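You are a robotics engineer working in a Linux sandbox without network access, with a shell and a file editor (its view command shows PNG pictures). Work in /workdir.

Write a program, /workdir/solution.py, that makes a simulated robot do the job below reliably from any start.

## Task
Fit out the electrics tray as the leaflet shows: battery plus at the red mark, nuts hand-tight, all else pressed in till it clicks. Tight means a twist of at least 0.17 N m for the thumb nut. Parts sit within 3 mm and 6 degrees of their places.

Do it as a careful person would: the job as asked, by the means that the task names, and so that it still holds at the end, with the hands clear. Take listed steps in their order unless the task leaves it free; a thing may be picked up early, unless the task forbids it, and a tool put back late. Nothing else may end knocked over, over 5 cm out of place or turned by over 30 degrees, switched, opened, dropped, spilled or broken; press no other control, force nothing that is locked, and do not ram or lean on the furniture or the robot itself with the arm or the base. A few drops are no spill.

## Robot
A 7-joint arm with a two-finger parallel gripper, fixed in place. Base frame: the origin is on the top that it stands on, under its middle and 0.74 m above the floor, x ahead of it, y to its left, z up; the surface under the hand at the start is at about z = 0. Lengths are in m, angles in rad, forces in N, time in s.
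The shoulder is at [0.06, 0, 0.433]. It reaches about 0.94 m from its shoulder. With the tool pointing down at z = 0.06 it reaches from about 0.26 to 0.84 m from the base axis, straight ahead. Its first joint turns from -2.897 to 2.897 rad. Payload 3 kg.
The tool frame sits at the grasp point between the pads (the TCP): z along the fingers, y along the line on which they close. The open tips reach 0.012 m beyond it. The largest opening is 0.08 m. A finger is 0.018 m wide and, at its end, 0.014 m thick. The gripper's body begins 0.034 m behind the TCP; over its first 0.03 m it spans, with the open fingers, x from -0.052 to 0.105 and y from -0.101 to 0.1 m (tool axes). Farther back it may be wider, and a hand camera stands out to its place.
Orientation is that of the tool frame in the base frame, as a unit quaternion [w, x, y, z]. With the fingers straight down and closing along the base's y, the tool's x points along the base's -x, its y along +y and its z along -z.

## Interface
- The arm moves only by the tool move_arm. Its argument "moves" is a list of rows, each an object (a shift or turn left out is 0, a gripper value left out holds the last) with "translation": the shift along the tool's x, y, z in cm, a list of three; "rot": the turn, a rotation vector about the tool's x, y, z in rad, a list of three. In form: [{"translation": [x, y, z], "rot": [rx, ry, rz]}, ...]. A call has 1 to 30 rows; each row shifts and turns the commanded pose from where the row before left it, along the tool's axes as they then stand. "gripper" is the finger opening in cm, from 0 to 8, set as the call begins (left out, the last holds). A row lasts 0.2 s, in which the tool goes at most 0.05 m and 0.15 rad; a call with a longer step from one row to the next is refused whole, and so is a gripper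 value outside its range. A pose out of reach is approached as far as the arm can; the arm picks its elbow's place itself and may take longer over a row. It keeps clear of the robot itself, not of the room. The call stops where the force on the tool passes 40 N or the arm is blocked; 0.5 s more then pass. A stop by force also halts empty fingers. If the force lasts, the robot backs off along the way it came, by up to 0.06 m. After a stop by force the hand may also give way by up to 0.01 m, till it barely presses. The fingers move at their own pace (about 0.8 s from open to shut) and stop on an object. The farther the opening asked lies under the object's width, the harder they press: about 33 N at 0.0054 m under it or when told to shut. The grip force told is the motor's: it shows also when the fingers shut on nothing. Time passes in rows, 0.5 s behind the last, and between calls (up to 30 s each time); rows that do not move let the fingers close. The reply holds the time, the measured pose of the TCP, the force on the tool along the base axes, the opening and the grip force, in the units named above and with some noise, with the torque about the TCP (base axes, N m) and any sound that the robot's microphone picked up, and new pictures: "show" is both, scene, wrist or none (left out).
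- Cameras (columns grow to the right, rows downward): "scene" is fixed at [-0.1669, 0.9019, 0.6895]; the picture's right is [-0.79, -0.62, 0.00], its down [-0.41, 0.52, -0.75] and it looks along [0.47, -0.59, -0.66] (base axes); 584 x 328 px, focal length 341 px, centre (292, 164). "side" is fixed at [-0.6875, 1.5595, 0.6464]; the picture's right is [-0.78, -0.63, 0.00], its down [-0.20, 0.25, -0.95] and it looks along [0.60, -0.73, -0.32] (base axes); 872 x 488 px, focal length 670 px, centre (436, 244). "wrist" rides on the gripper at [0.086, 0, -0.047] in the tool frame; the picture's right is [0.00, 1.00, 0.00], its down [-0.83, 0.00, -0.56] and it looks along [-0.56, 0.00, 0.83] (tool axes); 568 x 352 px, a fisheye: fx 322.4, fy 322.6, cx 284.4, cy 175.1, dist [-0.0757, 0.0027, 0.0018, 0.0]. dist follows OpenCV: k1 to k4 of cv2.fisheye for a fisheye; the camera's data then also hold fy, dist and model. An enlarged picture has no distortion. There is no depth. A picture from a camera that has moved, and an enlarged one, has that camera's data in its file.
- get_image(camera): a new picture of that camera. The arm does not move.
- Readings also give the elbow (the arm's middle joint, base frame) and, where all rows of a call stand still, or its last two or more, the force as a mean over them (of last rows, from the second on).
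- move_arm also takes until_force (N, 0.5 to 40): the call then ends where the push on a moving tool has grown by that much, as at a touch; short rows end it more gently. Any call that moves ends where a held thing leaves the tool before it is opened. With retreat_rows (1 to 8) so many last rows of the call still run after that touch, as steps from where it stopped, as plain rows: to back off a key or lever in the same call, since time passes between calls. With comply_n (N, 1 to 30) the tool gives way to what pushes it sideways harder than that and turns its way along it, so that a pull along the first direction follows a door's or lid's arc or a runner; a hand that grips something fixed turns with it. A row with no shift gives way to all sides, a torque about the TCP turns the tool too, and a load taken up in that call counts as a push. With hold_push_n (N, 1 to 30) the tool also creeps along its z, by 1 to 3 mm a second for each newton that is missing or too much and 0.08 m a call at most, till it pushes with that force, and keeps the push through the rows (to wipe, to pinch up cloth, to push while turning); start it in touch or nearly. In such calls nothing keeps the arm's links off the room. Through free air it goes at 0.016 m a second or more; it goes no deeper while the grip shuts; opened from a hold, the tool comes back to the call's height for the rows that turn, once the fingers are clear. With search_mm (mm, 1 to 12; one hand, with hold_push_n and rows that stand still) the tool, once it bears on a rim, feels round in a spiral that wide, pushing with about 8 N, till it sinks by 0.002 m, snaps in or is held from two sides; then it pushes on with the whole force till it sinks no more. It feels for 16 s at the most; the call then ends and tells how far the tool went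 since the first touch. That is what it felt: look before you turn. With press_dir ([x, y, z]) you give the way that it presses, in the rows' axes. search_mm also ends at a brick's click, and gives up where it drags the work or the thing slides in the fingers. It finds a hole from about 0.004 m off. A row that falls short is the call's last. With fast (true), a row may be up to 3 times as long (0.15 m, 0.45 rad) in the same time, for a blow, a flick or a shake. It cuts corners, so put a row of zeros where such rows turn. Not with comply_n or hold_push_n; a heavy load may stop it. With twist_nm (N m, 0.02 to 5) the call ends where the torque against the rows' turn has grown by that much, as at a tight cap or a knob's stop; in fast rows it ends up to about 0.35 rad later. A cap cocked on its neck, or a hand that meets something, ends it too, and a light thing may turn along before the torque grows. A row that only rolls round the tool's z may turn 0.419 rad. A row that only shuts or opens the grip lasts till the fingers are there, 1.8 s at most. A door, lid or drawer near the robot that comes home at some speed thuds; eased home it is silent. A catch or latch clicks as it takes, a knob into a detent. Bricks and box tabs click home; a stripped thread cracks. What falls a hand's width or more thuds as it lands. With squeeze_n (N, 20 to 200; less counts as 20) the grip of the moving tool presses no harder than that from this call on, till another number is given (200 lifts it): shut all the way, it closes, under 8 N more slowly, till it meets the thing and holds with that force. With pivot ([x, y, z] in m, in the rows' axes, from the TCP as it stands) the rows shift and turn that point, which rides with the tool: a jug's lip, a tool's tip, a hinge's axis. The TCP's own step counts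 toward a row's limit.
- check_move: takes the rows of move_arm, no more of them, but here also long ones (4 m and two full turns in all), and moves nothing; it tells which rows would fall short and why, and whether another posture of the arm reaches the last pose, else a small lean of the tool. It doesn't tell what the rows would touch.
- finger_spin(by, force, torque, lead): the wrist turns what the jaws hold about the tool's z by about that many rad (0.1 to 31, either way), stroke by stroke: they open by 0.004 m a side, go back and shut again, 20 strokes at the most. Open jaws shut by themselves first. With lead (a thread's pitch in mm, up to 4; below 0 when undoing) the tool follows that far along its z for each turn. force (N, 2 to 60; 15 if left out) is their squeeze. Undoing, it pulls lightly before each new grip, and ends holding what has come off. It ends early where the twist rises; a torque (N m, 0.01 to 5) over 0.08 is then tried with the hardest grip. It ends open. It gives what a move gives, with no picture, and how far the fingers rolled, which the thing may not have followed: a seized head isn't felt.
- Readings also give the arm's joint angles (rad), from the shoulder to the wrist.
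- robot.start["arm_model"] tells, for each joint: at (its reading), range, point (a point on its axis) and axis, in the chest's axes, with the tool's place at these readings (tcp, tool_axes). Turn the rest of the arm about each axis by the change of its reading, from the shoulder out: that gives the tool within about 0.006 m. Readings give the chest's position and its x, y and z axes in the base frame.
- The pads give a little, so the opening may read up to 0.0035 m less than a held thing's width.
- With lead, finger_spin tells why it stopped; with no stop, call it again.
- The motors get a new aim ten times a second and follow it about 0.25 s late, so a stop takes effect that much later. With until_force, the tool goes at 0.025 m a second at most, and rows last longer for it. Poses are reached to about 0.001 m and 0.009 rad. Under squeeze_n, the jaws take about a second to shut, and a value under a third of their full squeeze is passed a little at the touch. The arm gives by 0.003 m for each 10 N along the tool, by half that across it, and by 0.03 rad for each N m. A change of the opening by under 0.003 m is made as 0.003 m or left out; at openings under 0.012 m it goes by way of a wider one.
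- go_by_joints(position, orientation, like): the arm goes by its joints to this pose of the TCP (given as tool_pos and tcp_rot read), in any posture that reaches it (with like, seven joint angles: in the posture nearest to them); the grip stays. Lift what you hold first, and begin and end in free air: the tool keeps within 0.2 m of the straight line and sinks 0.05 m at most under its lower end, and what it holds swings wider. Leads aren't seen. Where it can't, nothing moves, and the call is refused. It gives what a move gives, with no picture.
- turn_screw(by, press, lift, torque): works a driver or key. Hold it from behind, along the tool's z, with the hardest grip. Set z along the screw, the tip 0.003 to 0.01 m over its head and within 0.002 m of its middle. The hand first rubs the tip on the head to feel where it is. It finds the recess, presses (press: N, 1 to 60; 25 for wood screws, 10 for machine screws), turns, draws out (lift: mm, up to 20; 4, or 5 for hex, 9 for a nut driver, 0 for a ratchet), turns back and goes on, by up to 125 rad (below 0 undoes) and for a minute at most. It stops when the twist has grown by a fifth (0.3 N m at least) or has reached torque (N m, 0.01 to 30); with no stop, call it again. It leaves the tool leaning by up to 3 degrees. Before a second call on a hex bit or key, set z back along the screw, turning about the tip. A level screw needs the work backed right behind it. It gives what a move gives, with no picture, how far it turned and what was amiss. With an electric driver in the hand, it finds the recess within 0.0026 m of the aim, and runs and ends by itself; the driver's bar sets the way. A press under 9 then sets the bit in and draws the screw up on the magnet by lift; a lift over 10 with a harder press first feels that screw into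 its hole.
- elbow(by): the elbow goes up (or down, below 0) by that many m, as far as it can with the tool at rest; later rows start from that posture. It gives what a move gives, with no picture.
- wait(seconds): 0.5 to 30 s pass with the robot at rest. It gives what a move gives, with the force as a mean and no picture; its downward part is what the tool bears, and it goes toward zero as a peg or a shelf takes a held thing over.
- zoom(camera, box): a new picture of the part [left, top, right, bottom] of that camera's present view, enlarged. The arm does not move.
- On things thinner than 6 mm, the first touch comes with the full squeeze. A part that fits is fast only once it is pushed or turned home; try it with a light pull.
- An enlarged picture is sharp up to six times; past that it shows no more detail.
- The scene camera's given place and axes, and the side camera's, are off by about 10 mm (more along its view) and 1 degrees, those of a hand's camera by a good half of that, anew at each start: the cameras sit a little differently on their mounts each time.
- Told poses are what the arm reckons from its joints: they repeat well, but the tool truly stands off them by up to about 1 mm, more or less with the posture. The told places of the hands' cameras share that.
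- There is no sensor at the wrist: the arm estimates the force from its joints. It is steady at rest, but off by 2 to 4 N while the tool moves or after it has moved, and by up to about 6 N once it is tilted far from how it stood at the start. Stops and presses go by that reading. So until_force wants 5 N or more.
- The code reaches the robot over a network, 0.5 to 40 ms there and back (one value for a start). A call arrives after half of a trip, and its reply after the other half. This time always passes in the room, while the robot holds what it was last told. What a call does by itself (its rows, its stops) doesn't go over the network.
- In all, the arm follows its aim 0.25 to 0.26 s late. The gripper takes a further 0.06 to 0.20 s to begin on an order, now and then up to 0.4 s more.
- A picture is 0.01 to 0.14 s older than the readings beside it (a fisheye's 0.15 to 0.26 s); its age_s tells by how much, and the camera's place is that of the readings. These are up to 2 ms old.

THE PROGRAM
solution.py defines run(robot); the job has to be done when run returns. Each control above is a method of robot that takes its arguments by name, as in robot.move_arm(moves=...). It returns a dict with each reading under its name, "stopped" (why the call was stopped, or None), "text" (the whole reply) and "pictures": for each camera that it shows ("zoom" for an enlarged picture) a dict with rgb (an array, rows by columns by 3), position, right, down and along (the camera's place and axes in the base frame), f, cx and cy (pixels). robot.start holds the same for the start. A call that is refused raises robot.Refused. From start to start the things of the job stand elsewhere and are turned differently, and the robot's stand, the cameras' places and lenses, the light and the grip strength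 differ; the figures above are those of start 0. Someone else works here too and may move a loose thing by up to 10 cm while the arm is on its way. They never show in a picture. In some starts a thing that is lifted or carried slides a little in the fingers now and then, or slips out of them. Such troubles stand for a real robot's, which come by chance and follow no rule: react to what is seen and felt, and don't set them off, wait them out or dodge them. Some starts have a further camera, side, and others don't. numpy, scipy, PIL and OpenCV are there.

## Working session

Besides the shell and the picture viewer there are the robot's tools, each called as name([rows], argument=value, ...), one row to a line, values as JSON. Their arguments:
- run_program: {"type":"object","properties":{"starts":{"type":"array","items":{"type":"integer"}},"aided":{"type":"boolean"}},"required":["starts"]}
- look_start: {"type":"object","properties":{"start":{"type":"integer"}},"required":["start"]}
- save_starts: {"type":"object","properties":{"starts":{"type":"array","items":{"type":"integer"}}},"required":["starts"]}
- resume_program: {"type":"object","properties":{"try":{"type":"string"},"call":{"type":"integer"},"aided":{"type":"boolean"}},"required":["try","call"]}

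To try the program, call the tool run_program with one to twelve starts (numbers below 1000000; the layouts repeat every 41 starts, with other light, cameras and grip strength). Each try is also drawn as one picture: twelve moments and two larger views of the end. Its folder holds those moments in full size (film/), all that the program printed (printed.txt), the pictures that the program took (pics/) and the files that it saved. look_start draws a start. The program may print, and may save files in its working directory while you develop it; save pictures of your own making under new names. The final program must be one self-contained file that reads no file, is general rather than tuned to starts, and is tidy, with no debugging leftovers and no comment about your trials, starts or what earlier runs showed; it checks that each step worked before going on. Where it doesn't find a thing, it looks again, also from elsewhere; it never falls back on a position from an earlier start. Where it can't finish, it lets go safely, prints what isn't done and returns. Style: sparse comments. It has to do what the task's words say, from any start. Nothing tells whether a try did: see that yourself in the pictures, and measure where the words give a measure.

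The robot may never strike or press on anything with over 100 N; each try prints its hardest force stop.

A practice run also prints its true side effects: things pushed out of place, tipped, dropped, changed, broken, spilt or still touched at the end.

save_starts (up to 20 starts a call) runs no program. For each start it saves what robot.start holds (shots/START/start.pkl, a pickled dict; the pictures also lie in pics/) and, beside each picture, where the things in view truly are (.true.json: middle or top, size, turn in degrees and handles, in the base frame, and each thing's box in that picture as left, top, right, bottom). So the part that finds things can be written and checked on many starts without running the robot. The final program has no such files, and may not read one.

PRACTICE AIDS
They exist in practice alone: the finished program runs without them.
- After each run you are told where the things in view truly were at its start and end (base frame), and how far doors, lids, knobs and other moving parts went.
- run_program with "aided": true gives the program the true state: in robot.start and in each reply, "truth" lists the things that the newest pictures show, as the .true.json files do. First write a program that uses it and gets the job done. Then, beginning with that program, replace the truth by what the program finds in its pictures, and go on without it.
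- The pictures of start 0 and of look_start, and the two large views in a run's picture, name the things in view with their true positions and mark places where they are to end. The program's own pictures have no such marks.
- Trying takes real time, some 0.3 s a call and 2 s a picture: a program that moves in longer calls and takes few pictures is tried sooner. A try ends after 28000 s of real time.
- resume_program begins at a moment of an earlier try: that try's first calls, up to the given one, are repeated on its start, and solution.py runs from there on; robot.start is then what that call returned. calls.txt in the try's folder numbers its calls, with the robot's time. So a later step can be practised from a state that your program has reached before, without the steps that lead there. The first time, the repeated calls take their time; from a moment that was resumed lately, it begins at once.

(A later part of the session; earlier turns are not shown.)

```bash
cd /workdir; sed -n 520,600p src/80_fitter.py; cat src/90_run.py; cat dev/iht.py; cat dev/t82.py; cat dev/t85.py; cat dev/ihc.py; ls -la /tmp/ih.pkl
```

```text
        if min(self.gaps(self.arm.q[None])) < 6:
            self.withdraw(far=20)

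    def review(self, seats):
        """Looks over filled seats; one whose part is not in it counts as empty again."""
        centre, views = np.mean([seat.T[:3, 3] for seat in seats], 0), []
        corners = np.concatenate([seat.kind.boxes.at(seat.T).corners() for seat in seats])
        points = corners + 20 * np.sign(corners - centre)
        for bearing in (-PI / 2, 0, PI):
            if len(views) < 2:
                views += self.look_from(bearing, centre, 130 + np.ptp(points[:, 0]) * 0.6, points, 0.4)
        self.inspected = None
        for seat in seats:
            part, T = seat.part, seat.part.T
            if not (self.sighted(part, views, [0] if part.kind is COVER else [0, 3.2]) and seat.has(part.T)):
                self.inspect(part)
            if part.T is None or not seat.has(part.T):
                part.seat, seat.part, seat.tries = None, None, 0
            else:
                part.T = T

    def prepare(self):
        self.find_tray()
        self.loose = ANYWHERE
        if not self.take_stock(self.calibrate(), WORKPLACE):
            self.survey_anew()
        self.loose = Boxes()

    def complete(self, seats, review):
        for attempt in range(3):
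            trapped = [part.kind for part in self.parts if part.trapped]
            for seat in sorted(seats, key=lambda seat: seat.kind not in trapped):
                self.fill(seat)
            nuts = [seat for seat in seats if seat.kind is NUT and seat.part]
            if len(nuts) == 2 and not self.tight:
                self.tighten(nuts)
            if review and attempt < 2 and all(seat.part for seat in seats):
                self.review(seats)
            if all(seat.part for seat in seats):
                return
        raise Trouble('a step could not be finished')

    def retire(self):
        """Lays down what is still held and takes the hand clear."""
        for _ in range(3):
            try:
                if self.held:
                    self.deliver(None)
                self.travel(*self.viewpoint(TRAY_MIDDLE, 400, self.bearings()[0], 0.45, PI))
                return
            except (Trouble, self.robot.Refused):
                self.recover()
        if self.held:
            self.arm.feel(shifted(self.arm.T, -UP * self.arm.T[2, 3]), 6, 3)
            self.release(self.arm.T @ inv(self.held.G), False)

    def work(self):
        self.prepare()
        for seats in self.steps:
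            self.complete(seats, seats is self.steps[0])
        self.complete([seat for seats in self.steps[1:] for seat in seats if seat.clicks], True)


def run(robot):
    fitter = Fitter(robot)
    try:
        fitter.work()
    except (Trouble, robot.Refused) as trouble:
        print('Stopped:', trouble)
    fitter.retire()
    missing = [seat.kind.name for seats in fitter.steps for seat in seats if not seat.part]
    missing += ['the nuts are not tight'] * (not fitter.tight)
    print('Not done: ' + ', '.join(missing) if missing else 'The tray is fitted out.')
from sv import *
cases=pickle.load(open('/tmp/ih.pkl','rb'))
def new(self, view, part, loose=False, mode=1):
    kind, hand = part.kind, self.arm.T
    held = inv(part.centred)
    size = np.clip(kind.radius / 11.5, 1, 2.3)
    pads = fingers(self.arm.width - 1.2, self.arm.width).at(hand)
    patch = Patch(view, kind.middle(hand @ held), kind.radius + 12 * size, kind.colour, 0.15 * size, pads, kind.accent)
    to_camera = inv(view.T) @ hand
    sight = unit((kind.middle(held) - inv(to_camera)[:3, 3]) * (1, 0, 1))
    axes = np.array([sight, EYE[1], np.cross(sight, EYE[1])])

    pen=[lambda s:0,lambda s:min(0.04*s,0.2),lambda s:0.1*np.tanh(s/2)+0.005*s,lambda s:0.16*np.tanh(s/2),lambda s:0.02*s][mode]
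    def attempt(start, reaches=(1.5, 1, 0.6, 0.4)):
        def place(x):
            return moved(start, np.r_[x[:3] @ axes, x[3:]], kind.centre)

        spread = (0.8, 0.8, 0.8, 0.02, 0.04, 0.02)
        found = place(align(kind.shape, [patch], lambda x: [to_camera @ place(x)], spread, np.sqrt(size) * np.array(reaches)))
        counts = support(kind.shape, [patch], hand @ found), snugness(kind.shape, patch, hand @ found, 0.15 * size)
        slide, turn = norm((kind.middle(found) - kind.middle(held))[::2]), norm(spin_of(found[:3, :3] @ held[:3, :3].T))
        return (sum(good / max(due, 1.5 * kind.radius) for good, due in counts)
                - pen(slide/size) - (0.45 if loose else 1.2) * turn), found

    def best_of_moves(origin, moves):
        return max((attempt(moved(origin, move, kind.centre)) for move in moves), key=lambda item: item[0])
    turns = steps(0.3, 0.15) if loose else [0]
    def polish(found):
        found = best_of_moves(found, [np.r_[size * far * sight, 0, 0, 0] for far in steps(6,1.2)])[1]
        return best_of_moves(found, [(0, y, 0, 0, turn, 0) for y in steps(1.3, 1.3) for turn in steps(0.12, 0.12)])
    if mode==0: score,found=attempt(inv(self.ref))
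    else:
        moves=size*grid(steps(6.75,0.75),steps(1.2,1.2)/size,steps(6.75,0.75))@axes
        poses=np.array([moved(held,(0,0,0,0,turn,0),kind.centre) for turn in (steps(0.3,0.1) if loose else steps(0.06,0.06))])
        sc=patch.sweep(kind.shape,hand@poses,moves@hand[:3,:3].T,0.5*size)
        starts=[held]
        for _ in range(9):
            i,j=np.unravel_index(sc.argmax(),sc.shape); starts.append(shifted(poses[i],moves[j]))
            sc[:,norm((moves-moves[j])@axes.T/(2.5,1.5,1.2))<size]=-1e9
        score,found=max(map(attempt,starts),key=lambda item:item[0])
        score,found=polish(found)
    return (inv(found) if score > 0.55 else part.G), score
class A: pass
class Fk:
    seams=Lookout.seams; play=Lookout.play
def setup(c):
    run,i,d,m,info=c; v=unpack(d); v.blockers=Boxes(*d['blockers']); F=Fk(); F.arm=A(); F.arm.T=m['tool']; F.arm.width=info[1]
    return v,F,Part(KINDS[m['held'][0]])
if __name__=='__main__':
    rng=np.random.default_rng(0); sel=[c for c in cases if (c[4][2] is None or norm(c[4][2])<2.3)]
    fuses=[c for c in sel if 'A fuse' in c[3]['held'][0]]; rest=[c for c in sel if 'A fuse' not in c[3]['held'][0]]
    sel=[fuses[i] for i in rng.permutation(len(fuses))[:150]]+[rest[i] for i in rng.permutation(len(rest))[:110]]
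    half=int(sys.argv[1]); out=[]
    for n,c in enumerate(sel):
        a=rng.uniform(0,2*PI); r=rng.uniform(0.4,1)*(rng.random()<0.7); y=rng.choice([-1.3,0,1.3]); t=rng.normal()*0.04*(r>0)
        if n%2!=half: continue
        v,F,p=setup(c); k=p.kind; p.G=c[3]['G2']; ref,s=Lookout.in_hand(F,v,p)
        if s<1.0 or norm(k.middle(inv(ref))-k.middle(inv(p.G)))>1.2: continue
        mag=r*(6 if k.radius<18 else 15); d=np.array([np.cos(a),0,abs(np.sin(a))])*mag
        p.G=F.ref=ref; G0=inv(moved(inv(p.centred),np.r_[-d+EYE[1]*y,0,t,0],k.centre)); res=[]
        for f in tuple((lambda F,v,p,m=m:new(F,v,p,False,m)) for m in (0,1,2,3,4)):
            p.G=G0; t0=time.time(); G,s2=f(F,v,p); e=inv(G)[:3,3]-inv(ref)[:3,3]; e=F.arm.T[:3,:3]@e
            res.append((norm(e[:2]),abs(e[2]),s2,time.time()-t0))
        out.append((('thick' if c[4][1]<8 else 'wide') if 'A fuse' in k.name else k.name,mag,np.array(res)))
    pickle.dump(out,open('/tmp/iht%d.pkl'%half,'wb'))
from iht import *
def model(base=(42,14,28,1.2),fin=(2,42,28,38,0.3),wi=0.35,wo=0.8,wend=None):
    def build(shape):
        shape.box(22, 22, (0, 14), fillet=0.6).box(base[0],base[0],base[1:3],toned=False,faces=False,fillet=base[3])
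        for x in steps(20, 20/3):
            first, inner = len(shape.p), abs(x) < 19
            shape.box(fin[0],fin[1],fin[2:4],x,toned=False,weight=wi if inner else wo,faces=False,fillet=fin[4])
            shape.kind[first:] = shape.MARK if inner else shape.CREASE
            if wend:
                i=first+np.nonzero(abs(shape.t[first:,2])>0.9)[0]; shape.weight[i]*=wend/(wi if inner else wo)
        return shape
    return build(Shape(np.clip(REGULATOR.radius/9,2,4),0.8*42))
ids=[35,92,130,138,164,218,263,421,445,458,514,533,584,596,713,888,926,942,1151,1190,1237,1284,1316,1353,1399,1466,1540,1541,1555,1588,1632,1667,1668,1710,1711,1712,1748,33,1272,694]
def run(shape,ids,slides=((0,0),)):
    REGULATOR.shape=shape; out=[]
    for n in ids:
        c=cases[n]; v,F,p=setup(c); H=inv(c[3]['G2']); R=F.arm.T[:3,:3]
        true=REGULATOR.middle(H)+R.T@(H[:3,:3]@0*UP if 0 else -c[4][2])
        bb=(REGULATOR.corners.min(0)+REGULATOR.corners.max(0))/2
        tb=carry(H,[bb])[0]-R.T@c[4][2]
        for s in slides:
            H0=H.copy()
            if abs(H[2,2])>0.97 and n not in(926,1667,1668,138,694): H0[:3,:3]=np.round(H[:3,:3])
            H0=shifted(H0,tb-carry(H0,[bb])[0]+(s[0],0,s[1])); p.G=inv(H0)
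            G,sc=Lookout.in_hand(F,v,p); H2=inv(G)
            out.append(np.r_[n,carry(H2,[bb])[0]-tb,np.degrees(spin_of(H2[:3,:3]@H0[:3,:3].T))[1],sc,REGULATOR.middle(H2)[1],abs(H[0,0])>0.5])
    return np.array(out)
def rep(name,o):
    for k in(0,1):
        a=o[o[:,-1]==k]; bad=norm(a[:,1:4])>3.2; g=a[~bad]
        print(name,'across' if k else 'along ','n',len(a),'bad',a[bad,0].astype(int),'mean',g[:,1:7].mean(0),'sd',g[:,1:7].std(0),flush=True)
if __name__=='__main__':
    old=REGULATOR.shape
    if sys.argv[1]=='0':
        rep('old',run(old,ids)); rep('new',run(model(),ids))
    else:
        rep('ends',run(model(wend=1),ids)); rep('sharp',run(model(fin=(2,42,28,38,0),wend=1),ids))
from iht import *
rows=[]
for n,c in enumerate(cases):
    if c[4][2] is None or not c[4][5]: continue
    k=KINDS[c[3]['held'][0]]; R=c[3]['tool'][:3,:3]; bb=(k.corners.min(0)+k.corners.max(0))/2
    H0=inv(c[3]['held'][1]); H=inv(c[3]['G2'])
    t=carry(H,[bb])[0]-R.T@c[4][2]; s=t-carry(H0,[bb])[0]; e=carry(H,[bb])[0]-t
    rows.append((n,k.name,s,e,-R[2],c))
print(len(rows))
for n,name,s,e,g,c in rows:
    if norm(s[::2])>2.4 : print('SLIDE',n,c[0][-8:],name,c[4][6],'w%.0f'%c[4][1],'true',s.round(1),'err',e.round(1),'g',g.round(1),c[4][0],c[4][3:5])
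for n,name,s,e,g,c in rows:
    if norm(s[::2])<=2.4 and norm(e)>2.4 and c[0]>'047': print('FALSE',n,c[0][-8:],name,c[4][6],'w%.0f'%c[4][1],'true',s.round(1),'err',e.round(1),c[4][0])
# collect in-hand cases
from sv import *
import re
cases=[]
for p in sorted(glob.glob('/workdir/runs/0[45]*/spy.pkl')):
    run=p.split('/')[-2]
    if run=='046_start108' or run<'040': continue
    D=spy(run); info={}; last=None; first=False; skew=False; what=''
    for l in open(p.replace('spy.pkl','log.txt')):
        m=re.search(r' view (\d+) ',l)
        if m: last=int(m[1])
        if re.search(r'\d pick ',l): first=True; skew='SKEW' in l
        if re.search(r' (drive|descend|release) ',l) and what: first=False
        if re.search(r'\d pick ',l): what=''
        m=re.search(r'\d +(park|insert|set_down|pry) ',l)
        if m: what=m[1]
        m=re.search(r'in_hand ([\d.-]+) shift.* w([\d.]+) ERR\[(.*?)\] tilt (\d+)/(\d+)',l)
        if m: info[last]=(float(m[1]),float(m[2]),np.array(m[3].split(),float),int(m[4]),int(m[5]),first and not skew,what)
        elif 'in_hand' in l:
            m=re.search(r'in_hand ([\d.-]+) shift.* w([\d.]+)',l); info[last]=(float(m[1]),float(m[2]),None,0,0,first and not skew,what)
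        if 'in_hand' in l: first=False
    for i,(d,m) in enumerate(D['views']):
        if m and 'G2' in m and i in info: cases.append((run,i,d,{k:m[k] for k in('tool','held','G2')},info[i]))
pickle.dump(cases,open('/tmp/ih.pkl','wb')); print(len(cases))
-rw-r--r-- 1 agent agent 187741077 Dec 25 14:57 /tmp/ih.pkl
```

```bash
cd /workdir; cat src/62_planner.py
```

```text
class Seat:
    """A place that takes a part from above. The part is clear of it while its foot is over entry."""

    def __init__(self, kind, x, y, foot, entry):
        self.kind, self.T, self.entry = kind, pose((x, y, foot)), entry
        self.clicks = kind not in (BATTERY, BAR, NUT)
        self.part, self.clicked, self.tries, self.doubts = None, False, 0, 0

    def poses(self, G):
        """For each grip, the poses in which to let go of the part, and their costs."""
        ends = self.T @ pose(R=rot(2, around(24 if self.kind.round else self.kind.fold)))
        tilt = np.arccos(np.clip(-G[:, 2, 2], -1, 1))
        cost = np.where(tilt < 0.8, 4.5 * tilt + 3 * tilt ** 2, np.inf)
        if self.kind is NUT:
            cost = np.where(tilt < 0.1, cost + norm(G[:, :2, 3]), np.inf)
        if self.kind is REGULATOR:  # seen across the fins, one fin is easily taken for the next
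            cost = cost + 2.5 * (abs(G[:, 0, 1]) < 0.7)
        return np.broadcast_to(ends, (len(G),) + ends.shape), np.outer(cost, np.ones(len(ends)))

    def miss(self, T):
        """How far a part at T is from sitting here: sideways, upwards and by turn."""
        d = T[:3, 3] - self.T[:3, 3]
        turns = [angle_between(T[:3, 2], UP)]
        if not self.kind.round:
            turns = [norm(spin_of(rot(2, yaw) @ T[:3, :3])) for yaw in around(self.kind.fold)]
        return norm(d[:2]), d[2], min(turns)

    def takes(self, T):
        """Whether a part at T has entered far enough to be pressed home."""
        aside, _, turn = self.miss(T)
        return aside < 3.5 and T[2, 3] < self.entry - 1 and turn < (0.3 if self.clicks else 0.08)

    def has(self, T):
        aside, above, turn = self.miss(T)
        return aside < 2.5 and above < 2 and turn < 0.12


class Slot(Seat):
    """An empty holder, or a gap between sockets, that keeps a fuse upright while the hand takes a new grip."""

    def poses(self, G):
        yaw, lean, past = grid((0, PI), steps(0.2, 0.1), (0, 3.5)).T
        ends = pose(self.T[:3, 3] + 7 * UP, rot(2, yaw) @ rot(1, lean)) @ pose(-7 * UP)
        P = ends @ G[:, None]
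        tips = P[..., 2, 3] + TIP * P[..., 2, 2] - abs(P[..., 2, :2]) @ (9, 24)
        lift = np.maximum(self.entry + 1.2 - past - tips, 0.8)
        tilt = np.arccos(np.clip(-P[..., 2, 2], -1, 1))
        cost = 0.12 * np.maximum(lift - 2, 0) ** 2 + 15 * lean ** 2 + tilt + 3 * (abs(G[:, None, 1, 1]) < 0.9)
        return shifted(ends, lift[..., None] * UP), np.where((lift < 7) & (tilt < 1.1), cost, np.inf)


class Lever(Seat):
    """Where the blades of a fuse get behind another that lies in a pocket."""

    def __init__(self, kind, trapped):
        T, self.wall = max(levers(trapped.kind, trapped.T), key=lambda item: item[0])[1:]
        super().__init__(kind, 0, 0, 0, T[2, 3] + 15)
        self.T, self.trapped = T, trapped

    def poses(self, G):
        ends, cost = super().poses(G)
        return ends, np.where(abs(G[:, None, 0, 1]) > 0.9, cost, np.inf)

    def arc(self):
        """The way of the blades' tips as they tip the fuse up against the wall."""
        angles = np.linspace(0, 1.5, 8)
        return np.outer(self.wall - 17.5 * np.cos(angles), self.T[:3, 0]) + np.outer(17.5 * np.sin(angles), UP)


def levers(kind, lying):
    """The places behind a fuse that lies in a pocket: how good each is, its pose, and how far ahead the wall is."""
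    if kind not in FUSES.values() or lying is None or abs(lying[2, 0]) < 0.6:
        return []
    middle, found = carry(lying, [9.5 * UP])[0], []
    for x, y, w, d, floor in POCKETS:
        centre, half = np.array([x, y, floor + 0.9]), np.array([w, d or w, 22]) / 2 - 3
        if (abs(middle - centre) < half).all():
            for R in rot(2, around(4) if d else np.arctan2(lying[1, 1], lying[0, 1]) + around(2)):
                wall, side = half @ abs(R[:, :2]) if d else (np.sqrt(half[0] ** 2 - 90), 10.5)
                aside = np.clip((middle - centre) @ R[:, 1], 10.5 - side, side - 10.5)
                back = np.arange(2, 17, 0.25)
                T = pose(centre + aside * R[:, 1] - np.outer(back, R[:, 0]), R)
                gaps = clearance(FUSE_BOXES, T, NESTS + kind.boxes.at(lying)).min(1).clip(None, 1.8)
                i = gaps.argmax()
                hand = T[i] @ pose(26 * UP, tool(around(2) + PI / 2))
                blocked = clearance(HAND, hand, FITTINGS).min(1).max() < 2
                found.append((gaps[i] + 4 * abs(R[:, 0] @ lying[:3, 1]) - 3 * blocked, T[i], back[i] + wall))
    return found


class Part:
    """T is None while the part is lost or held. A sure part can be reached for without a closer look."""

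    def __init__(self, kind):
        self.kind, self.T, self.G, self.seat = kind, None, None, None
        self.sure = False
        self.last = None
        self.moves = self.parks = self.setbacks = self.misses = 0
        self.mirages = Boxes()

    @property
    def trapped(self):
        return bool(levers(self.kind, self.T))

    @property
    def centred(self):
        """The grip as the fingers have it: they have some play on the hand, and go with the part."""
        reach = carry(inv(self.G), self.kind.corners)[:, 1]
        return self.G @ pose(EYE[1] * (reach.max() + reach.min()) / 2)

    def remoteness(self, seat):
        if self.T is None:
            return np.inf
        return norm(self.T[:3, 3] - seat.T[:3, 3]) + 300 * self.setbacks - 900 * (self.moves > 0 or seat.takes(self.T))


class Plan:
    """A pinch (the tool at P, coming from the direction way) and the pose that the part ends in; or a push."""

    def __init__(self, cost=np.inf, **details):
        self.cost, self.goal, self.push, self.path = cost, None, None, None
        self.__dict__.update(details)


def cheaper(*plans):
    return min(plans, key=lambda plan: plan.cost)


def rest_poses(kind, G):
    """For each grip, the ways to set the part on a floor, and how far each is from ready to be fitted.

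    The last three ways are to let go of it just over the floor, so that it topples."""
    ups = np.r_[EYE, -EYE] * np.ones((len(G), 1, 1))
    fuse = kind in FUSES.values()
    left = np.tile((6, 9, 11, 6, 9, np.inf) if fuse else (4, 4, 0, 4, 4, 11.0), (len(G), 1))
    if kind.round:
        ups[:, 0] = unit(np.cross(G[:, :3, 1], UP) + 1e-6 * G[:, :3, 0] * (1, 1, 0))
        ups[:, 3] = -ups[:, 0]
        left[:, [1, 4]] = np.inf
    axis = np.cross(ups, UP) + 1e-9 * EYE[0]
    R = spin((unit(axis) * angle_between(ups, UP)[..., None]).reshape(-1, 3)).reshape(len(G), -1, 3, 3)
    T = pose(R=np.concatenate([R, tool(0, steps(0.6, 0.6)) @ inv(G)[:, None, :3, :3]], 1))
    T = shifted(T, -kind.middle(T) * (1, 1, 0) - kind.lowest(T)[..., None] * UP)
    P = T[:, 6:] @ G[:, None]
    fall = np.maximum(abs(P[..., 2, :3]) @ (9, 0, TIP) + 0.6 - P[..., 2, 3], 0)
    T[:, 6:, 2, 3] += fall
    return T, np.c_[left, np.where(abs(T[:, 6:, 2, 0]) > 0.55, 8 + 0.2 * fall, 14) if fuse else 12 + 0.1 * fall]


def fingertips(point):
    """Poses and openings in which the end of one finger, or of both, bears on a point; and how unsure each is."""
    spots = [(0, x, y, 0) for x in (0, 6, -6, 11, -11) for y in (0, 4, -4, 10, -10, 16, -16)]
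    spots += [(tilt, x, y, 0) for tilt in steps(0.9, 0.3) if tilt for x in steps(4.5, 4.5) for y in steps(10, 2.5)]
    spots += [(0, x, side * y, 28) for x in steps(4, 4) for y in (18, 21, 24) for side in (-1, 1)]
    yaw, tilt, x, y, width = np.array([(yaw, *spot) for yaw in around(24) for spot in spots]).T
    R = tool(yaw, tilt)
    contact = np.c_[x - 9 * np.sign(R[:, 2, 0].round(3)), y, np.full(len(x), TIP)]
    cost = abs(tilt) + (x / np.where(tilt, 4, 10)) ** 2 + np.where(width, 0.8 + (abs(y) - 21) ** 2 / 40, (y / 15) ** 2)
    return pose(point - (R @ contact[..., None])[..., 0], R), width, cost


class Slides:
    """The shifts and turns along the floor that a fingertip can give a part, as cells of a lattice, and their costs."""

    def __init__(self, part, obstacles, strain):
        kind, T = part.kind, part.T
        middle, corners = kind.middle(T), carry(T, kind.corners)
        self.part, self.strain = part, strain
        self.lay_out(middle, 1.68 * (kind.radius < 18))
        self.ends = self.motions @ T
        gaps = clearance(kind.boxes, shifted(self.ends, 1.5 * UP), obstacles + GROUND, 1).min(1)
        self.rough = np.maximum(1 - gaps + min(gaps[self.start], 0), 0)
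        self.rough[(self.rough > 2) | (ground_level(kind.middle(self.ends)) < ground_level(middle))] = np.inf
        self.cells = np.nonzero(self.spread(self.rough, [self.start], [0])[0] < np.inf)[0]
        flat = level_with(kind, T)[1] < 0.12
        tall = np.ptp(corners[:, 2]) > np.delete(np.ptp(kind.corners, axis=0), abs(T[2, :3]).argmax()).min()
        self.try_fingertips(np.r_[middle[:2], corners[:, 2].max()] if flat else corners[corners[:, 2].argmax()], obstacles)
        self.costs += STEP + 1 + 3 * (tall or not flat)

    def lay_out(self, middle, turn):
        line = np.cumsum((2, 2, 2, 3, 3, 3, 4, 4, 5, 5, 6, 6, 7, 7, 8, 8, 8, 8))
        line = np.r_[-line[::-1], 0, line]
        cells = grid(line, line, steps(turn, 0.28))
        i = np.arange(len(cells)).reshape(len(line), len(line), -1)
        pairs = ((i[:-1], i[1:]), (i[:, :-1], i[:, 1:]), (i[..., :-1], i[..., 1:]),
                 (i[:-1, :-1], i[1:, 1:]), (i[1:, :-1], i[:-1, 1:]))
        self.a, self.b = (np.concatenate([side.ravel() for side in sides]) for sides in zip(*pairs))
        self.effort = norm((cells[self.a] - cells[self.b]) / (80, 80, 3))
        self.motions = pose(middle + cells * (1, 1, 0), rot(2, cells[:, 2])) @ pose(-middle)
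        self.start = len(cells) // 2

    def spread(self, rough, sources, costs):
        """The least cost of getting from a source to each cell, and the cell before it on that way."""
        count = len(rough)
        effort = np.r_[self.effort * (1 + rough[self.a] + rough[self.b]), np.add(costs, 1e-6)]
        a, b, keep = np.r_[self.a, sources], np.r_[self.b, [count] * len(sources)], effort < np.inf
        least, before = dijkstra(csr_matrix((effort[keep], (a[keep], b[keep])), (count + 1,) * 2), False, count, True)
        return least[:-1], before

    def try_fingertips(self, point, obstacles):
        P, width, unsure = fingertips(point)
        ways = np.where(P[:, 2, 2, None] > -0.9, -P[:, :3, 2], UP)
        unsure = unsure + passage(P, width, ways, obstacles, spare=0)
        self.costs, self.choice, self.tips = np.full(len(self.ends), np.inf), np.zeros(len(self.ends), int), []
        for _ in range(8):
            i, cost = cheapest(unsure, [lambda i: self.strain(P[i], ways[i])], 14)
            if i is None or (len(self.tips) > 1 and (self.costs[self.cells] < cost + 3).mean() > 0.5):
                break
            tight = np.full(len(self.ends), np.inf)
            tight[self.cells] = passage(self.motions[self.cells] @ P[i], width[i], UP, obstacles, length=0, spare=0)
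            costs, before = self.spread(tight + self.rough, [self.start], [cost])
            self.choice[costs < self.costs], self.costs = len(self.tips), np.minimum(self.costs, costs)
            self.tips.append((P[i], ways[i], width[i], before))
            unsure[(abs(P - P[i])[:, :3] < (0.3, 0.3, 0.25, 5)).all((1, 2))] = np.inf
            unsure += 0.6 * (abs(P[:, :3, 1] @ P[i, :3, 1]) > 0.97)

    def some(self, count, limit=np.inf):
        """An even sample of the cells, of those under a cost if one is given."""
        return np.random.default_rng(0).permutation(self.cells[self.costs[self.cells] <= limit])[:count]

    def plan(self, cell):
        (P, way, width, before), cells = self.tips[self.choice[cell]], [cell]
        while cells[0] != self.start:
            cells.insert(0, before[cells[0]])
        path = self.motions[cells] @ P
        return Plan(self.costs[cell] + max(self.strain(path[-1]) - 1, 0), part=self.part, P=P, way=way, width=width, path=path)


class Planner(Station):
    """Works out the next step for a part. Its goal is the seat, a slot, or a floor (None)."""

    def __init__(self, robot):
        super().__init__(robot)
        self.parts = []
        self.strains, self.slots = {}, {}
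        self.failed = np.zeros((0, 4, 4))

    def boxes(self, *without):
        return sum([p.kind.boxes.at(p.T) for p in self.parts if p.T is not None and p not in without], Boxes())

    def obstacles(self):
        return self.fixed + self.loose + self.boxes()

    def around(self, *without):
        return self.furniture + self.boxes(*without)

    def shun(self, P):
        self.failed = np.r_[self.failed, P[None]]

    def strain(self, P, way=UP):
        """The cost of a pose of the tool: for the arm's posture, and for being like one that has failed."""
        key = (*np.round(P[:3, 3] / 20), *np.round(P[:3, 1:3].ravel() * 14), *np.round(way * 3))
        if key not in self.strains:
            self.strains[key] = self.posture(P, [shifted(P, way * HOVER)], self.fixed)[1]
        unlike = (self.failed - P)[:, :3] / (0.5, 0.5, 0.5, 8)
        return self.strains[key] + 4 * np.exp(-(unlike ** 2).sum((1, 2))).sum()

    def good_slots(self, part, seat):
        """The best free slots for a fuse, each with the cost of going on from there to the seat."""
        if (part, seat) not in self.slots:
            found, tilts = [], np.tile(steps(0.6, 0.6), 2)
            for slot in (Slot(part.kind, *place) for place in SLOTS):
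                if self.boxes().distance(slot.T[:3, 3] + 10 * UP).min(initial=99) > 6:
                    P = pose(slot.T[:3, 3] + 25 * UP, tool(around(2).repeat(3), tilts))
                    entering = min(passage(P, 19, UP, self.around(part)) + [self.strain(T) for T in P] + 4 * (tilts == 0))
                    onward = self.pinch(part, slot.T, seat, limit=12, goals=[seat]).cost if entering < 9 else np.inf
                    loose = slot.T[2, 3] == PLATE_TOP
                    onward += 2.5 * (loose and isinstance(seat, Lever)) * (1 + 3 * part.parks)
                    found.append((entering + onward + 0.7 * loose, slot, onward))
            found.sort(key=lambda item: item[0])
            found = [(slot, onward) for cost, slot, onward in found if cost < np.inf]
            self.slots[part, seat] = found[:3] + [item for item in found[3:] if item[0].entry != found[0][0].entry][:1]
        return self.slots[part, seat]

    def goals(self, part, seat):
        """The goals that lead towards the seat, and what is left to do after each."""
        slots = self.good_slots(part, seat) if seat and part.kind in FUSES.values() else []
        least = min([onward for _, onward in slots], default=0)
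        slots = {slot: STEP + onward - least + part.parks for slot, onward in slots}
        return {**({seat: 3 - max(least, 3)} if seat else {}), **slots, None: 0}

    def goal_costs(self, part, goal, G, without=()):
        """The part's end poses for each grip; their first costs; and the slower costs of room and of the arm's strain."""
        if goal:
            obstacles, length = self.around(part, *without), goal.entry + 12 - goal.T[2, 3]
            return (*goal.poses(G), lambda P, width: passage(P, width, UP, obstacles, length=length), self.strain)
        ends, left = rest_poses(part.kind, G)
        tilt = np.arccos(np.clip(-(ends[..., 2, :3] * G[:, None, :3, 2]).sum(-1), -1, 1))
        prior = np.where(tilt < 1.06, STEP + left + np.minimum(left, STEP) * 0.5 * part.moves + 0.4 * tilt ** 2, np.inf)
        return ends, prior, lambda P, width: passage(shifted(P, UP * 0.4), width, UP, Boxes(), FLOOR, 0), lambda P: 0.3

    def choose(self, part, grips, goal, left, limit, without):
        """The best pairing of a grip with one of the part's poses at the goal."""
        ends, prior, room, strain = self.goal_costs(part, goal, grips.G, without)
        count = prior.shape[1]

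        def tools(index):
            i, j = np.divmod(index, count)
            return ends[i, j] @ grips.G[i], grips.width[i]

        extras = [lambda index: grips.access(index // count), lambda index: room(*tools(index)),
                  lambda index: self.strain(grips.P[index // count], grips.ways[index // count]) + strain(tools(index)[0])]
        best, cost = cheapest((prior + left + grips.cost[:, None]).ravel(), extras, limit)
        if best is None:
            return Plan()
        i, j = divmod(best, count)
        return Plan(cost, part=part, P=grips.P[i], G=grips.G[i], width=grips.width[i], way=grips.ways[i],
                    flush=grips.flush[i], end=ends[i, j], goal=goal)

    def pinch(self, part, T, seat, without=(), limit=25.0, skew=True, goals=None):
        """The best way to take the part from T towards the seat, or out of the way if there is no seat."""
        goals = dict.fromkeys(goals, 0) if goals else self.goals(part, seat)
        rebate = STEP + 1 if part.kind in FUSES.values() and T[2, 2] < 0.6 else 0
        best, limit = Plan(), limit + rebate
        for skewed in (False, True)[:1 + skew]:
            if best.cost < STEP + 5 + rebate:
                break
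            grips = Grips(part.kind, T, self.around(part, *without), skewed)
            for goal, left in goals.items():
                if len(grips.G) and (not skewed or not goal or goal.kind is COVER):
                    most = min(limit, best.cost, 12 + rebate if goal else np.inf)
                    best = cheaper(best, self.choose(part, grips, goal, left, most, without))
        best.cost -= rebate
        return best

    def ending(self, part, width, seat):
        """Where to take the part that is held."""
        best = Plan()
        for goal, left in self.goals(part, seat).items():
            ends, prior, room, strain = self.goal_costs(part, goal, part.centred[None])
            P = ends[0] @ part.centred
            prior = prior[0] + left + (0.1 * norm(P[:, :3, 0] - self.arm.T[:3, 0]) if goal else STEP)
            i, cost = cheapest(prior, [lambda i: room(P[i], width), lambda i: strain(P[i])], best.cost)
            if i is not None:
                best = Plan(cost, end=ends[0, i], goal=goal)
        return best

    def free_spots(self, part, end, start, seat):
        """Places on a floor with room for the part, apart from each other, and their costs."""
        spots = floor_of((-440, 460, -260, 200), 20).reshape(-1, 3)
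        size = norm(carry(end, part.kind.corners)[:, :2]).max()
        edge = rot(2, around(8))[:, :, 0] * (size + 10)
        flat = (ground_level(spots[:, None] + edge) == spots[:, 2:]).all(1)
        room = self.around(part).distance(spots + UP * 8).min(1) - size
        reach = norm(spots[:, :2] - self.arm.base[:2, 3])
        way = norm(spots - start) + (norm(spots - seat.T[:3, 3]) if seat else 0)
        cost = 20 / np.clip(room, 1, 70) + ((reach - 510) / 150) ** 2 + way / 500 + 0.5 * (spots[:, 2] == PLATE_TOP)
        cost += np.maximum(-150 - spots[:, 1], 0) / 60
        cost[~flat | (room < 12)] = np.inf
        if not seat:
            cost += 3 * (spots[:, 2] == PLATE_TOP) + 3 * (norm(spots - start) < 110)
        found = []
        while len(found) < 14 and cost.min() < np.inf:
            found.append((spots[cost.argmin()], cost.min()))
            cost[norm(spots - found[-1][0]) < 55] = np.inf
        return found

    def free_spot(self, part, end, width, start, seat):
        """Where to set down the part, which end gives on a floor, so that the next step is easy."""
        end = shifted(end, -UP * clearance(fingers(width, width + 6) + HAND, end @ part.G, FLOOR, 0).min())
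        spots = self.free_spots(part, end, start, seat)
        T = np.reshape([pose(spot, rot(2, around(16))) @ end for spot, _ in spots], (-1, 4, 4))
        cost = np.repeat([c for _, c in spots], 16) + passage(shifted(T @ part.G, UP * 0.4), width, UP, self.around(part), spare=3)
        cost += [self.strain(P) if c < np.inf else 0 for P, c in zip(T @ part.G, cost)]
        if not np.isfinite(cost).any():
            raise Trouble('there is no free spot for the ' + part.kind.name)
        best, least = T[cost.argmin()], np.inf
        for looked in range(16 if seat else 0):
            i = cost.argmin()
            if cost[i] + max(1.5, 0.7 * looked) >= least or cost[i] == np.inf:
                break
            total = cost[i] + self.pinch(part, T[i], seat, limit=min(least - cost[i], 25), skew=False).cost
            best, least = (T[i], total) if total < least else (best, least)
            cost[i] = np.inf
            cost += 0.5 * (abs(T - T[i])[:, :3, :3].max((1, 2)) < 0.5) + 0.2 * (norm(T[:, :3, 3] - T[i, :3, 3]) < 40)
        return best

    def shove(self, part, seat, without=(), limit=25.0):
        """The best push with shut fingers that brings the part to where it can be pinched."""
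        kind, T = part.kind, part.T
        obstacles, corners = self.around(part, *without), carry(T, kind.corners)
        low, middle = corners[:, 2].min(), kind.middle(T)
        level = T[:3, abs(T[2, :3]).argmin()]
        heights = np.unique(np.minimum((1, 6, 11, 17), np.ptp(corners[:, 2]) - 3.5))
        best = Plan(limit)
        for heading in np.arctan2(level[1], level[0]) + around(4 if kind.radius > 40 else 8):
            d = rot(2, heading)[:, 0]
            far = np.arange(0, 100, 2.0)
            gaps = clearance(kind.boxes, shifted(T, np.outer(far, d) + UP), obstacles + GROUND).min(1)
            free = (gaps > min(gaps[0], 0.9) - 0.5) & (ground_level(middle + np.outer(far + 12, d)) >= low - 2)
            longest = far[np.cumprod(free).sum() - 1]
            yaw, tilt, height = grid(around(4), steps(0.98, 0.07), heights).T
            R = tool(heading + yaw, tilt)
            P = pose(middle * (1, 1, 0) + np.outer(low + height + abs(R[:, 2]) @ (9, 14, TIP), UP), R)
            P = shifted(P, -R[:, :, 2] * (1, 1, 0) * TIP - d * (middle @ d - (corners @ d).min() + 40))
            for _ in range(5):
                P = shifted(P, np.outer(clearance(fingers(0, 0), P, kind.boxes.at(T), 40).min(1) - 2.5, d))
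            ways = np.where(abs(tilt[:, None]) > 0.1, -R[:, :, 2], UP)
            ease, tight = STEP + 2 + 2 * abs(tilt) + 0.05 * height, passage(P, 0, ways, obstacles, spare=0)
            done = 0
            for length in sorted({min(v, longest) for v in (12, 22, 34, 48, 66, 90)} - {0, 2, 4}):
                for part_way in np.arange(length + 2.5, done, -8):
                    k = ease + tight < best.cost
                    tight[k] = np.maximum(tight[k], passage(shifted(P[k], d * part_way), 0, UP, obstacles, length=0, spare=0))
                done = length
                i, total = cheapest(ease + tight, [lambda i: self.strain(P[i], ways[i])], best.cost - 1)
                if i is None:
                    break
                total += length / 40
                total += self.pinch(part, shifted(T, d * length), seat, without, best.cost - total).cost
                if total < best.cost:
                    best = Plan(total, part=part, P=P[i], way=ways[i], push=d * (length + 2.5))
        return best if best.cost < limit else Plan()

    def cramp(self, part, poses, obstacles):
        """A rough measure of how hard it is to pinch the part at each of the poses."""
        grips, middles = Grips(part.kind, part.T, Boxes(), False), part.kind.middle(poses)
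        costs = grips.cost + grips.access(np.arange(len(grips.G)))
        order = np.argsort(costs)
        order = order[np.sort(np.unique(np.round(3 * grips.G[order, :3, 1:3]), axis=0, return_index=True)[1])]
        least = np.full(len(poses), 16.0)
        for i in order[:48]:
            k = np.nonzero(least > costs[i] + 0.5)[0]
            P = poses[k] @ grips.G[i]
            least[k] = np.minimum(least[k], grips.cost[i] + passage(P, grips.width[i], -P[:, :3, 2], obstacles))
        reach = norm(middles[:, :2] - self.arm.base[:2, 3])
        return (least + 60 / np.clip(obstacles.distance(middles).min(1) - part.kind.core.min(), 12, 70)
                + 400 / np.clip(self.scenery.distance(middles + 50 * UP).min(1), 10, 150)
                + np.maximum(abs(reach - 520) - 180, 0) / 20)

    def drag(self, part, seat, without=(), limit=25.0):
        """The best slide to where the part can be pinched, or at least towards such a place."""
        obstacles, best = self.around(part, *without), Plan(limit)
        slides = Slides(part, obstacles, self.strain)
        if slides.costs.min() < limit:
            cells = np.unique(np.r_[slides.some(900), slides.some(600, limit), slides.start])
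            left = 8 * slides.spread(slides.rough / 4, cells, self.cramp(part, slides.ends[cells], obstacles) / 8)[0]
            rank = 0.6 * slides.costs + left
            rank[slides.start] = np.inf
            for _ in range(4):
                k = rank.argmin()
                move = slides.plan(k) if rank[k] < np.inf else Plan()
                if move.cost < best.cost:
                    onward = self.pinch(part, slides.ends[k], seat, without, min(best.cost - move.cost, 15), skew=False).cost
                    move.cost += min(onward, 17 + rank[k] / 10 if left[k] < left[slides.start] - 0.3 else np.inf)
                    best = cheaper(best, move)
                rank[(abs(slides.ends - slides.ends[k])[:, :3] < (0.5, 0.5, 0.5, 15)).all((1, 2))] = np.inf
        return best if best.cost < limit else Plan()

    def make_way(self, part):
        """A slide that leaves more room for a lever behind a fuse in a pocket, if it needs that."""
        def merit(T):
            return max((found[0] for found in levers(part.kind, T)), default=-np.inf)

        if merit(part.T) > 4.9:
            return None
        slides = Slides(part, self.around(part), self.strain)
        cells = slides.some(400, 20)
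        gains = np.array([merit(T) for T in slides.ends[cells]]) - merit(part.T)
        if gains.max(initial=0) < 0.5:
            return None
        return slides.plan(cells[np.where(gains > 0.5, slides.costs[cells] - 4 * gains, np.inf).argmin()])

    def next_step(self, part, seat, depth=0):
        """What to do next to get the part to the seat or out of the way: this may be to move another part."""
        best = self.pinch(part, part.T, seat)
        if best.cost < 10 + 2 * part.moves:
            return best
        if depth < 2:
            best = cheaper(best, self.drag(part, seat, limit=min(best.cost, 38)))
        if depth == 0 and best.cost > 16:
            best = cheaper(best, self.shove(part, seat, limit=min(best.cost, 25)))
        sites = [part.kind.middle(part.T)] + ([seat.T[:3, 3]] if seat else [])
        near = [(p.kind.boxes.at(p.T).distance(np.array(sites)).min(), p) for p in self.parts
                if p is not part and p.T is not None and not p.seat]
        near = [p for gap, p in sorted(near, key=lambda item: item[0]) if gap < 130][:5]
        for without in [[p] for p in near] + [near[:n] for n in range(2, len(near) + 1)]:
            limit = min(best.cost, 40) - (STEP + 2) * len(without)
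            if depth > 1 or limit < 2 or (len(without) > 1 and best.cost < 20):
                break
            freed = self.pinch(part, part.T, seat, without, limit)
            if depth == 0 and min(best.cost, freed.cost) > 20 and (len(without) == len(near) or without[0] in near[:2]):
                freed = self.shove(part, seat, without, limit)
            if freed.cost < np.inf:
                plan = self.next_step(without[0], None, depth + 1)
                plan.cost += freed.cost + (STEP + 2) * (len(without) - 1) - 2
                best = cheaper(best, plan)
        return best

    def clearing(self, part):
        """The last resort: to take away the nearest thing, even one that is plugged in."""
        plugs = FUSES.values() if part.kind in FUSES.values() else (RELAY, FLASHER, REGULATOR, IGNITION)
        gaps = {p: p.kind.boxes.at(p.T).distance(carry(part.T, part.kind.corners)).min() for p in self.parts
                if p is not part and p.T is not None and (not p.seat or p.kind in plugs)}
        for other in sorted(gaps, key=gaps.get):
            plan = self.pinch(other, other.T, None) if gaps[other] < 70 else Plan()
            if plan.cost < np.inf:
                return plan
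        return Plan()


SLOTS = ([(x + 10, y, PLATE_TOP, top) for x, y, _, _, top in FUSE_SOCKETS[:-1]]
         + [(x, y, BOARD_TOP, top) for x, y, _, _, top in HOLDERS[:6]])


def leaflet():
    """The seats, step by step."""
    def plugs(kinds, sockets):
        return [Seat(kind, x, y, PLATE_TOP, top) for kind, (x, y, *_, top) in zip(kinds, sockets)]

    return [plugs([FUSES[amps] for amps in (5, 10, 15, 10, 20, 30)], FUSE_SOCKETS)[::-1],
            [Seat(COVER, -58, -48, PLATE_TOP, 44)],
            plugs((RELAY, RELAY, FLASHER), SOCKETS[6:8] + [ROUND_SOCKET]),
            plugs((REGULATOR, IGNITION), SOCKETS[8:]),
            [Seat(BATTERY, -45, 58, PLATE_TOP, 49)],
            [Seat(BAR, -45, 67, 110, STUD_TOP)],
            [Seat(NUT, x, y, 120, STUD_TOP) for x, y in STUDS],
            [Seat(RED_CAP, -85, 49, 111, 119), Seat(BLACK_CAP, -5, 49, 111, 119)]]
```

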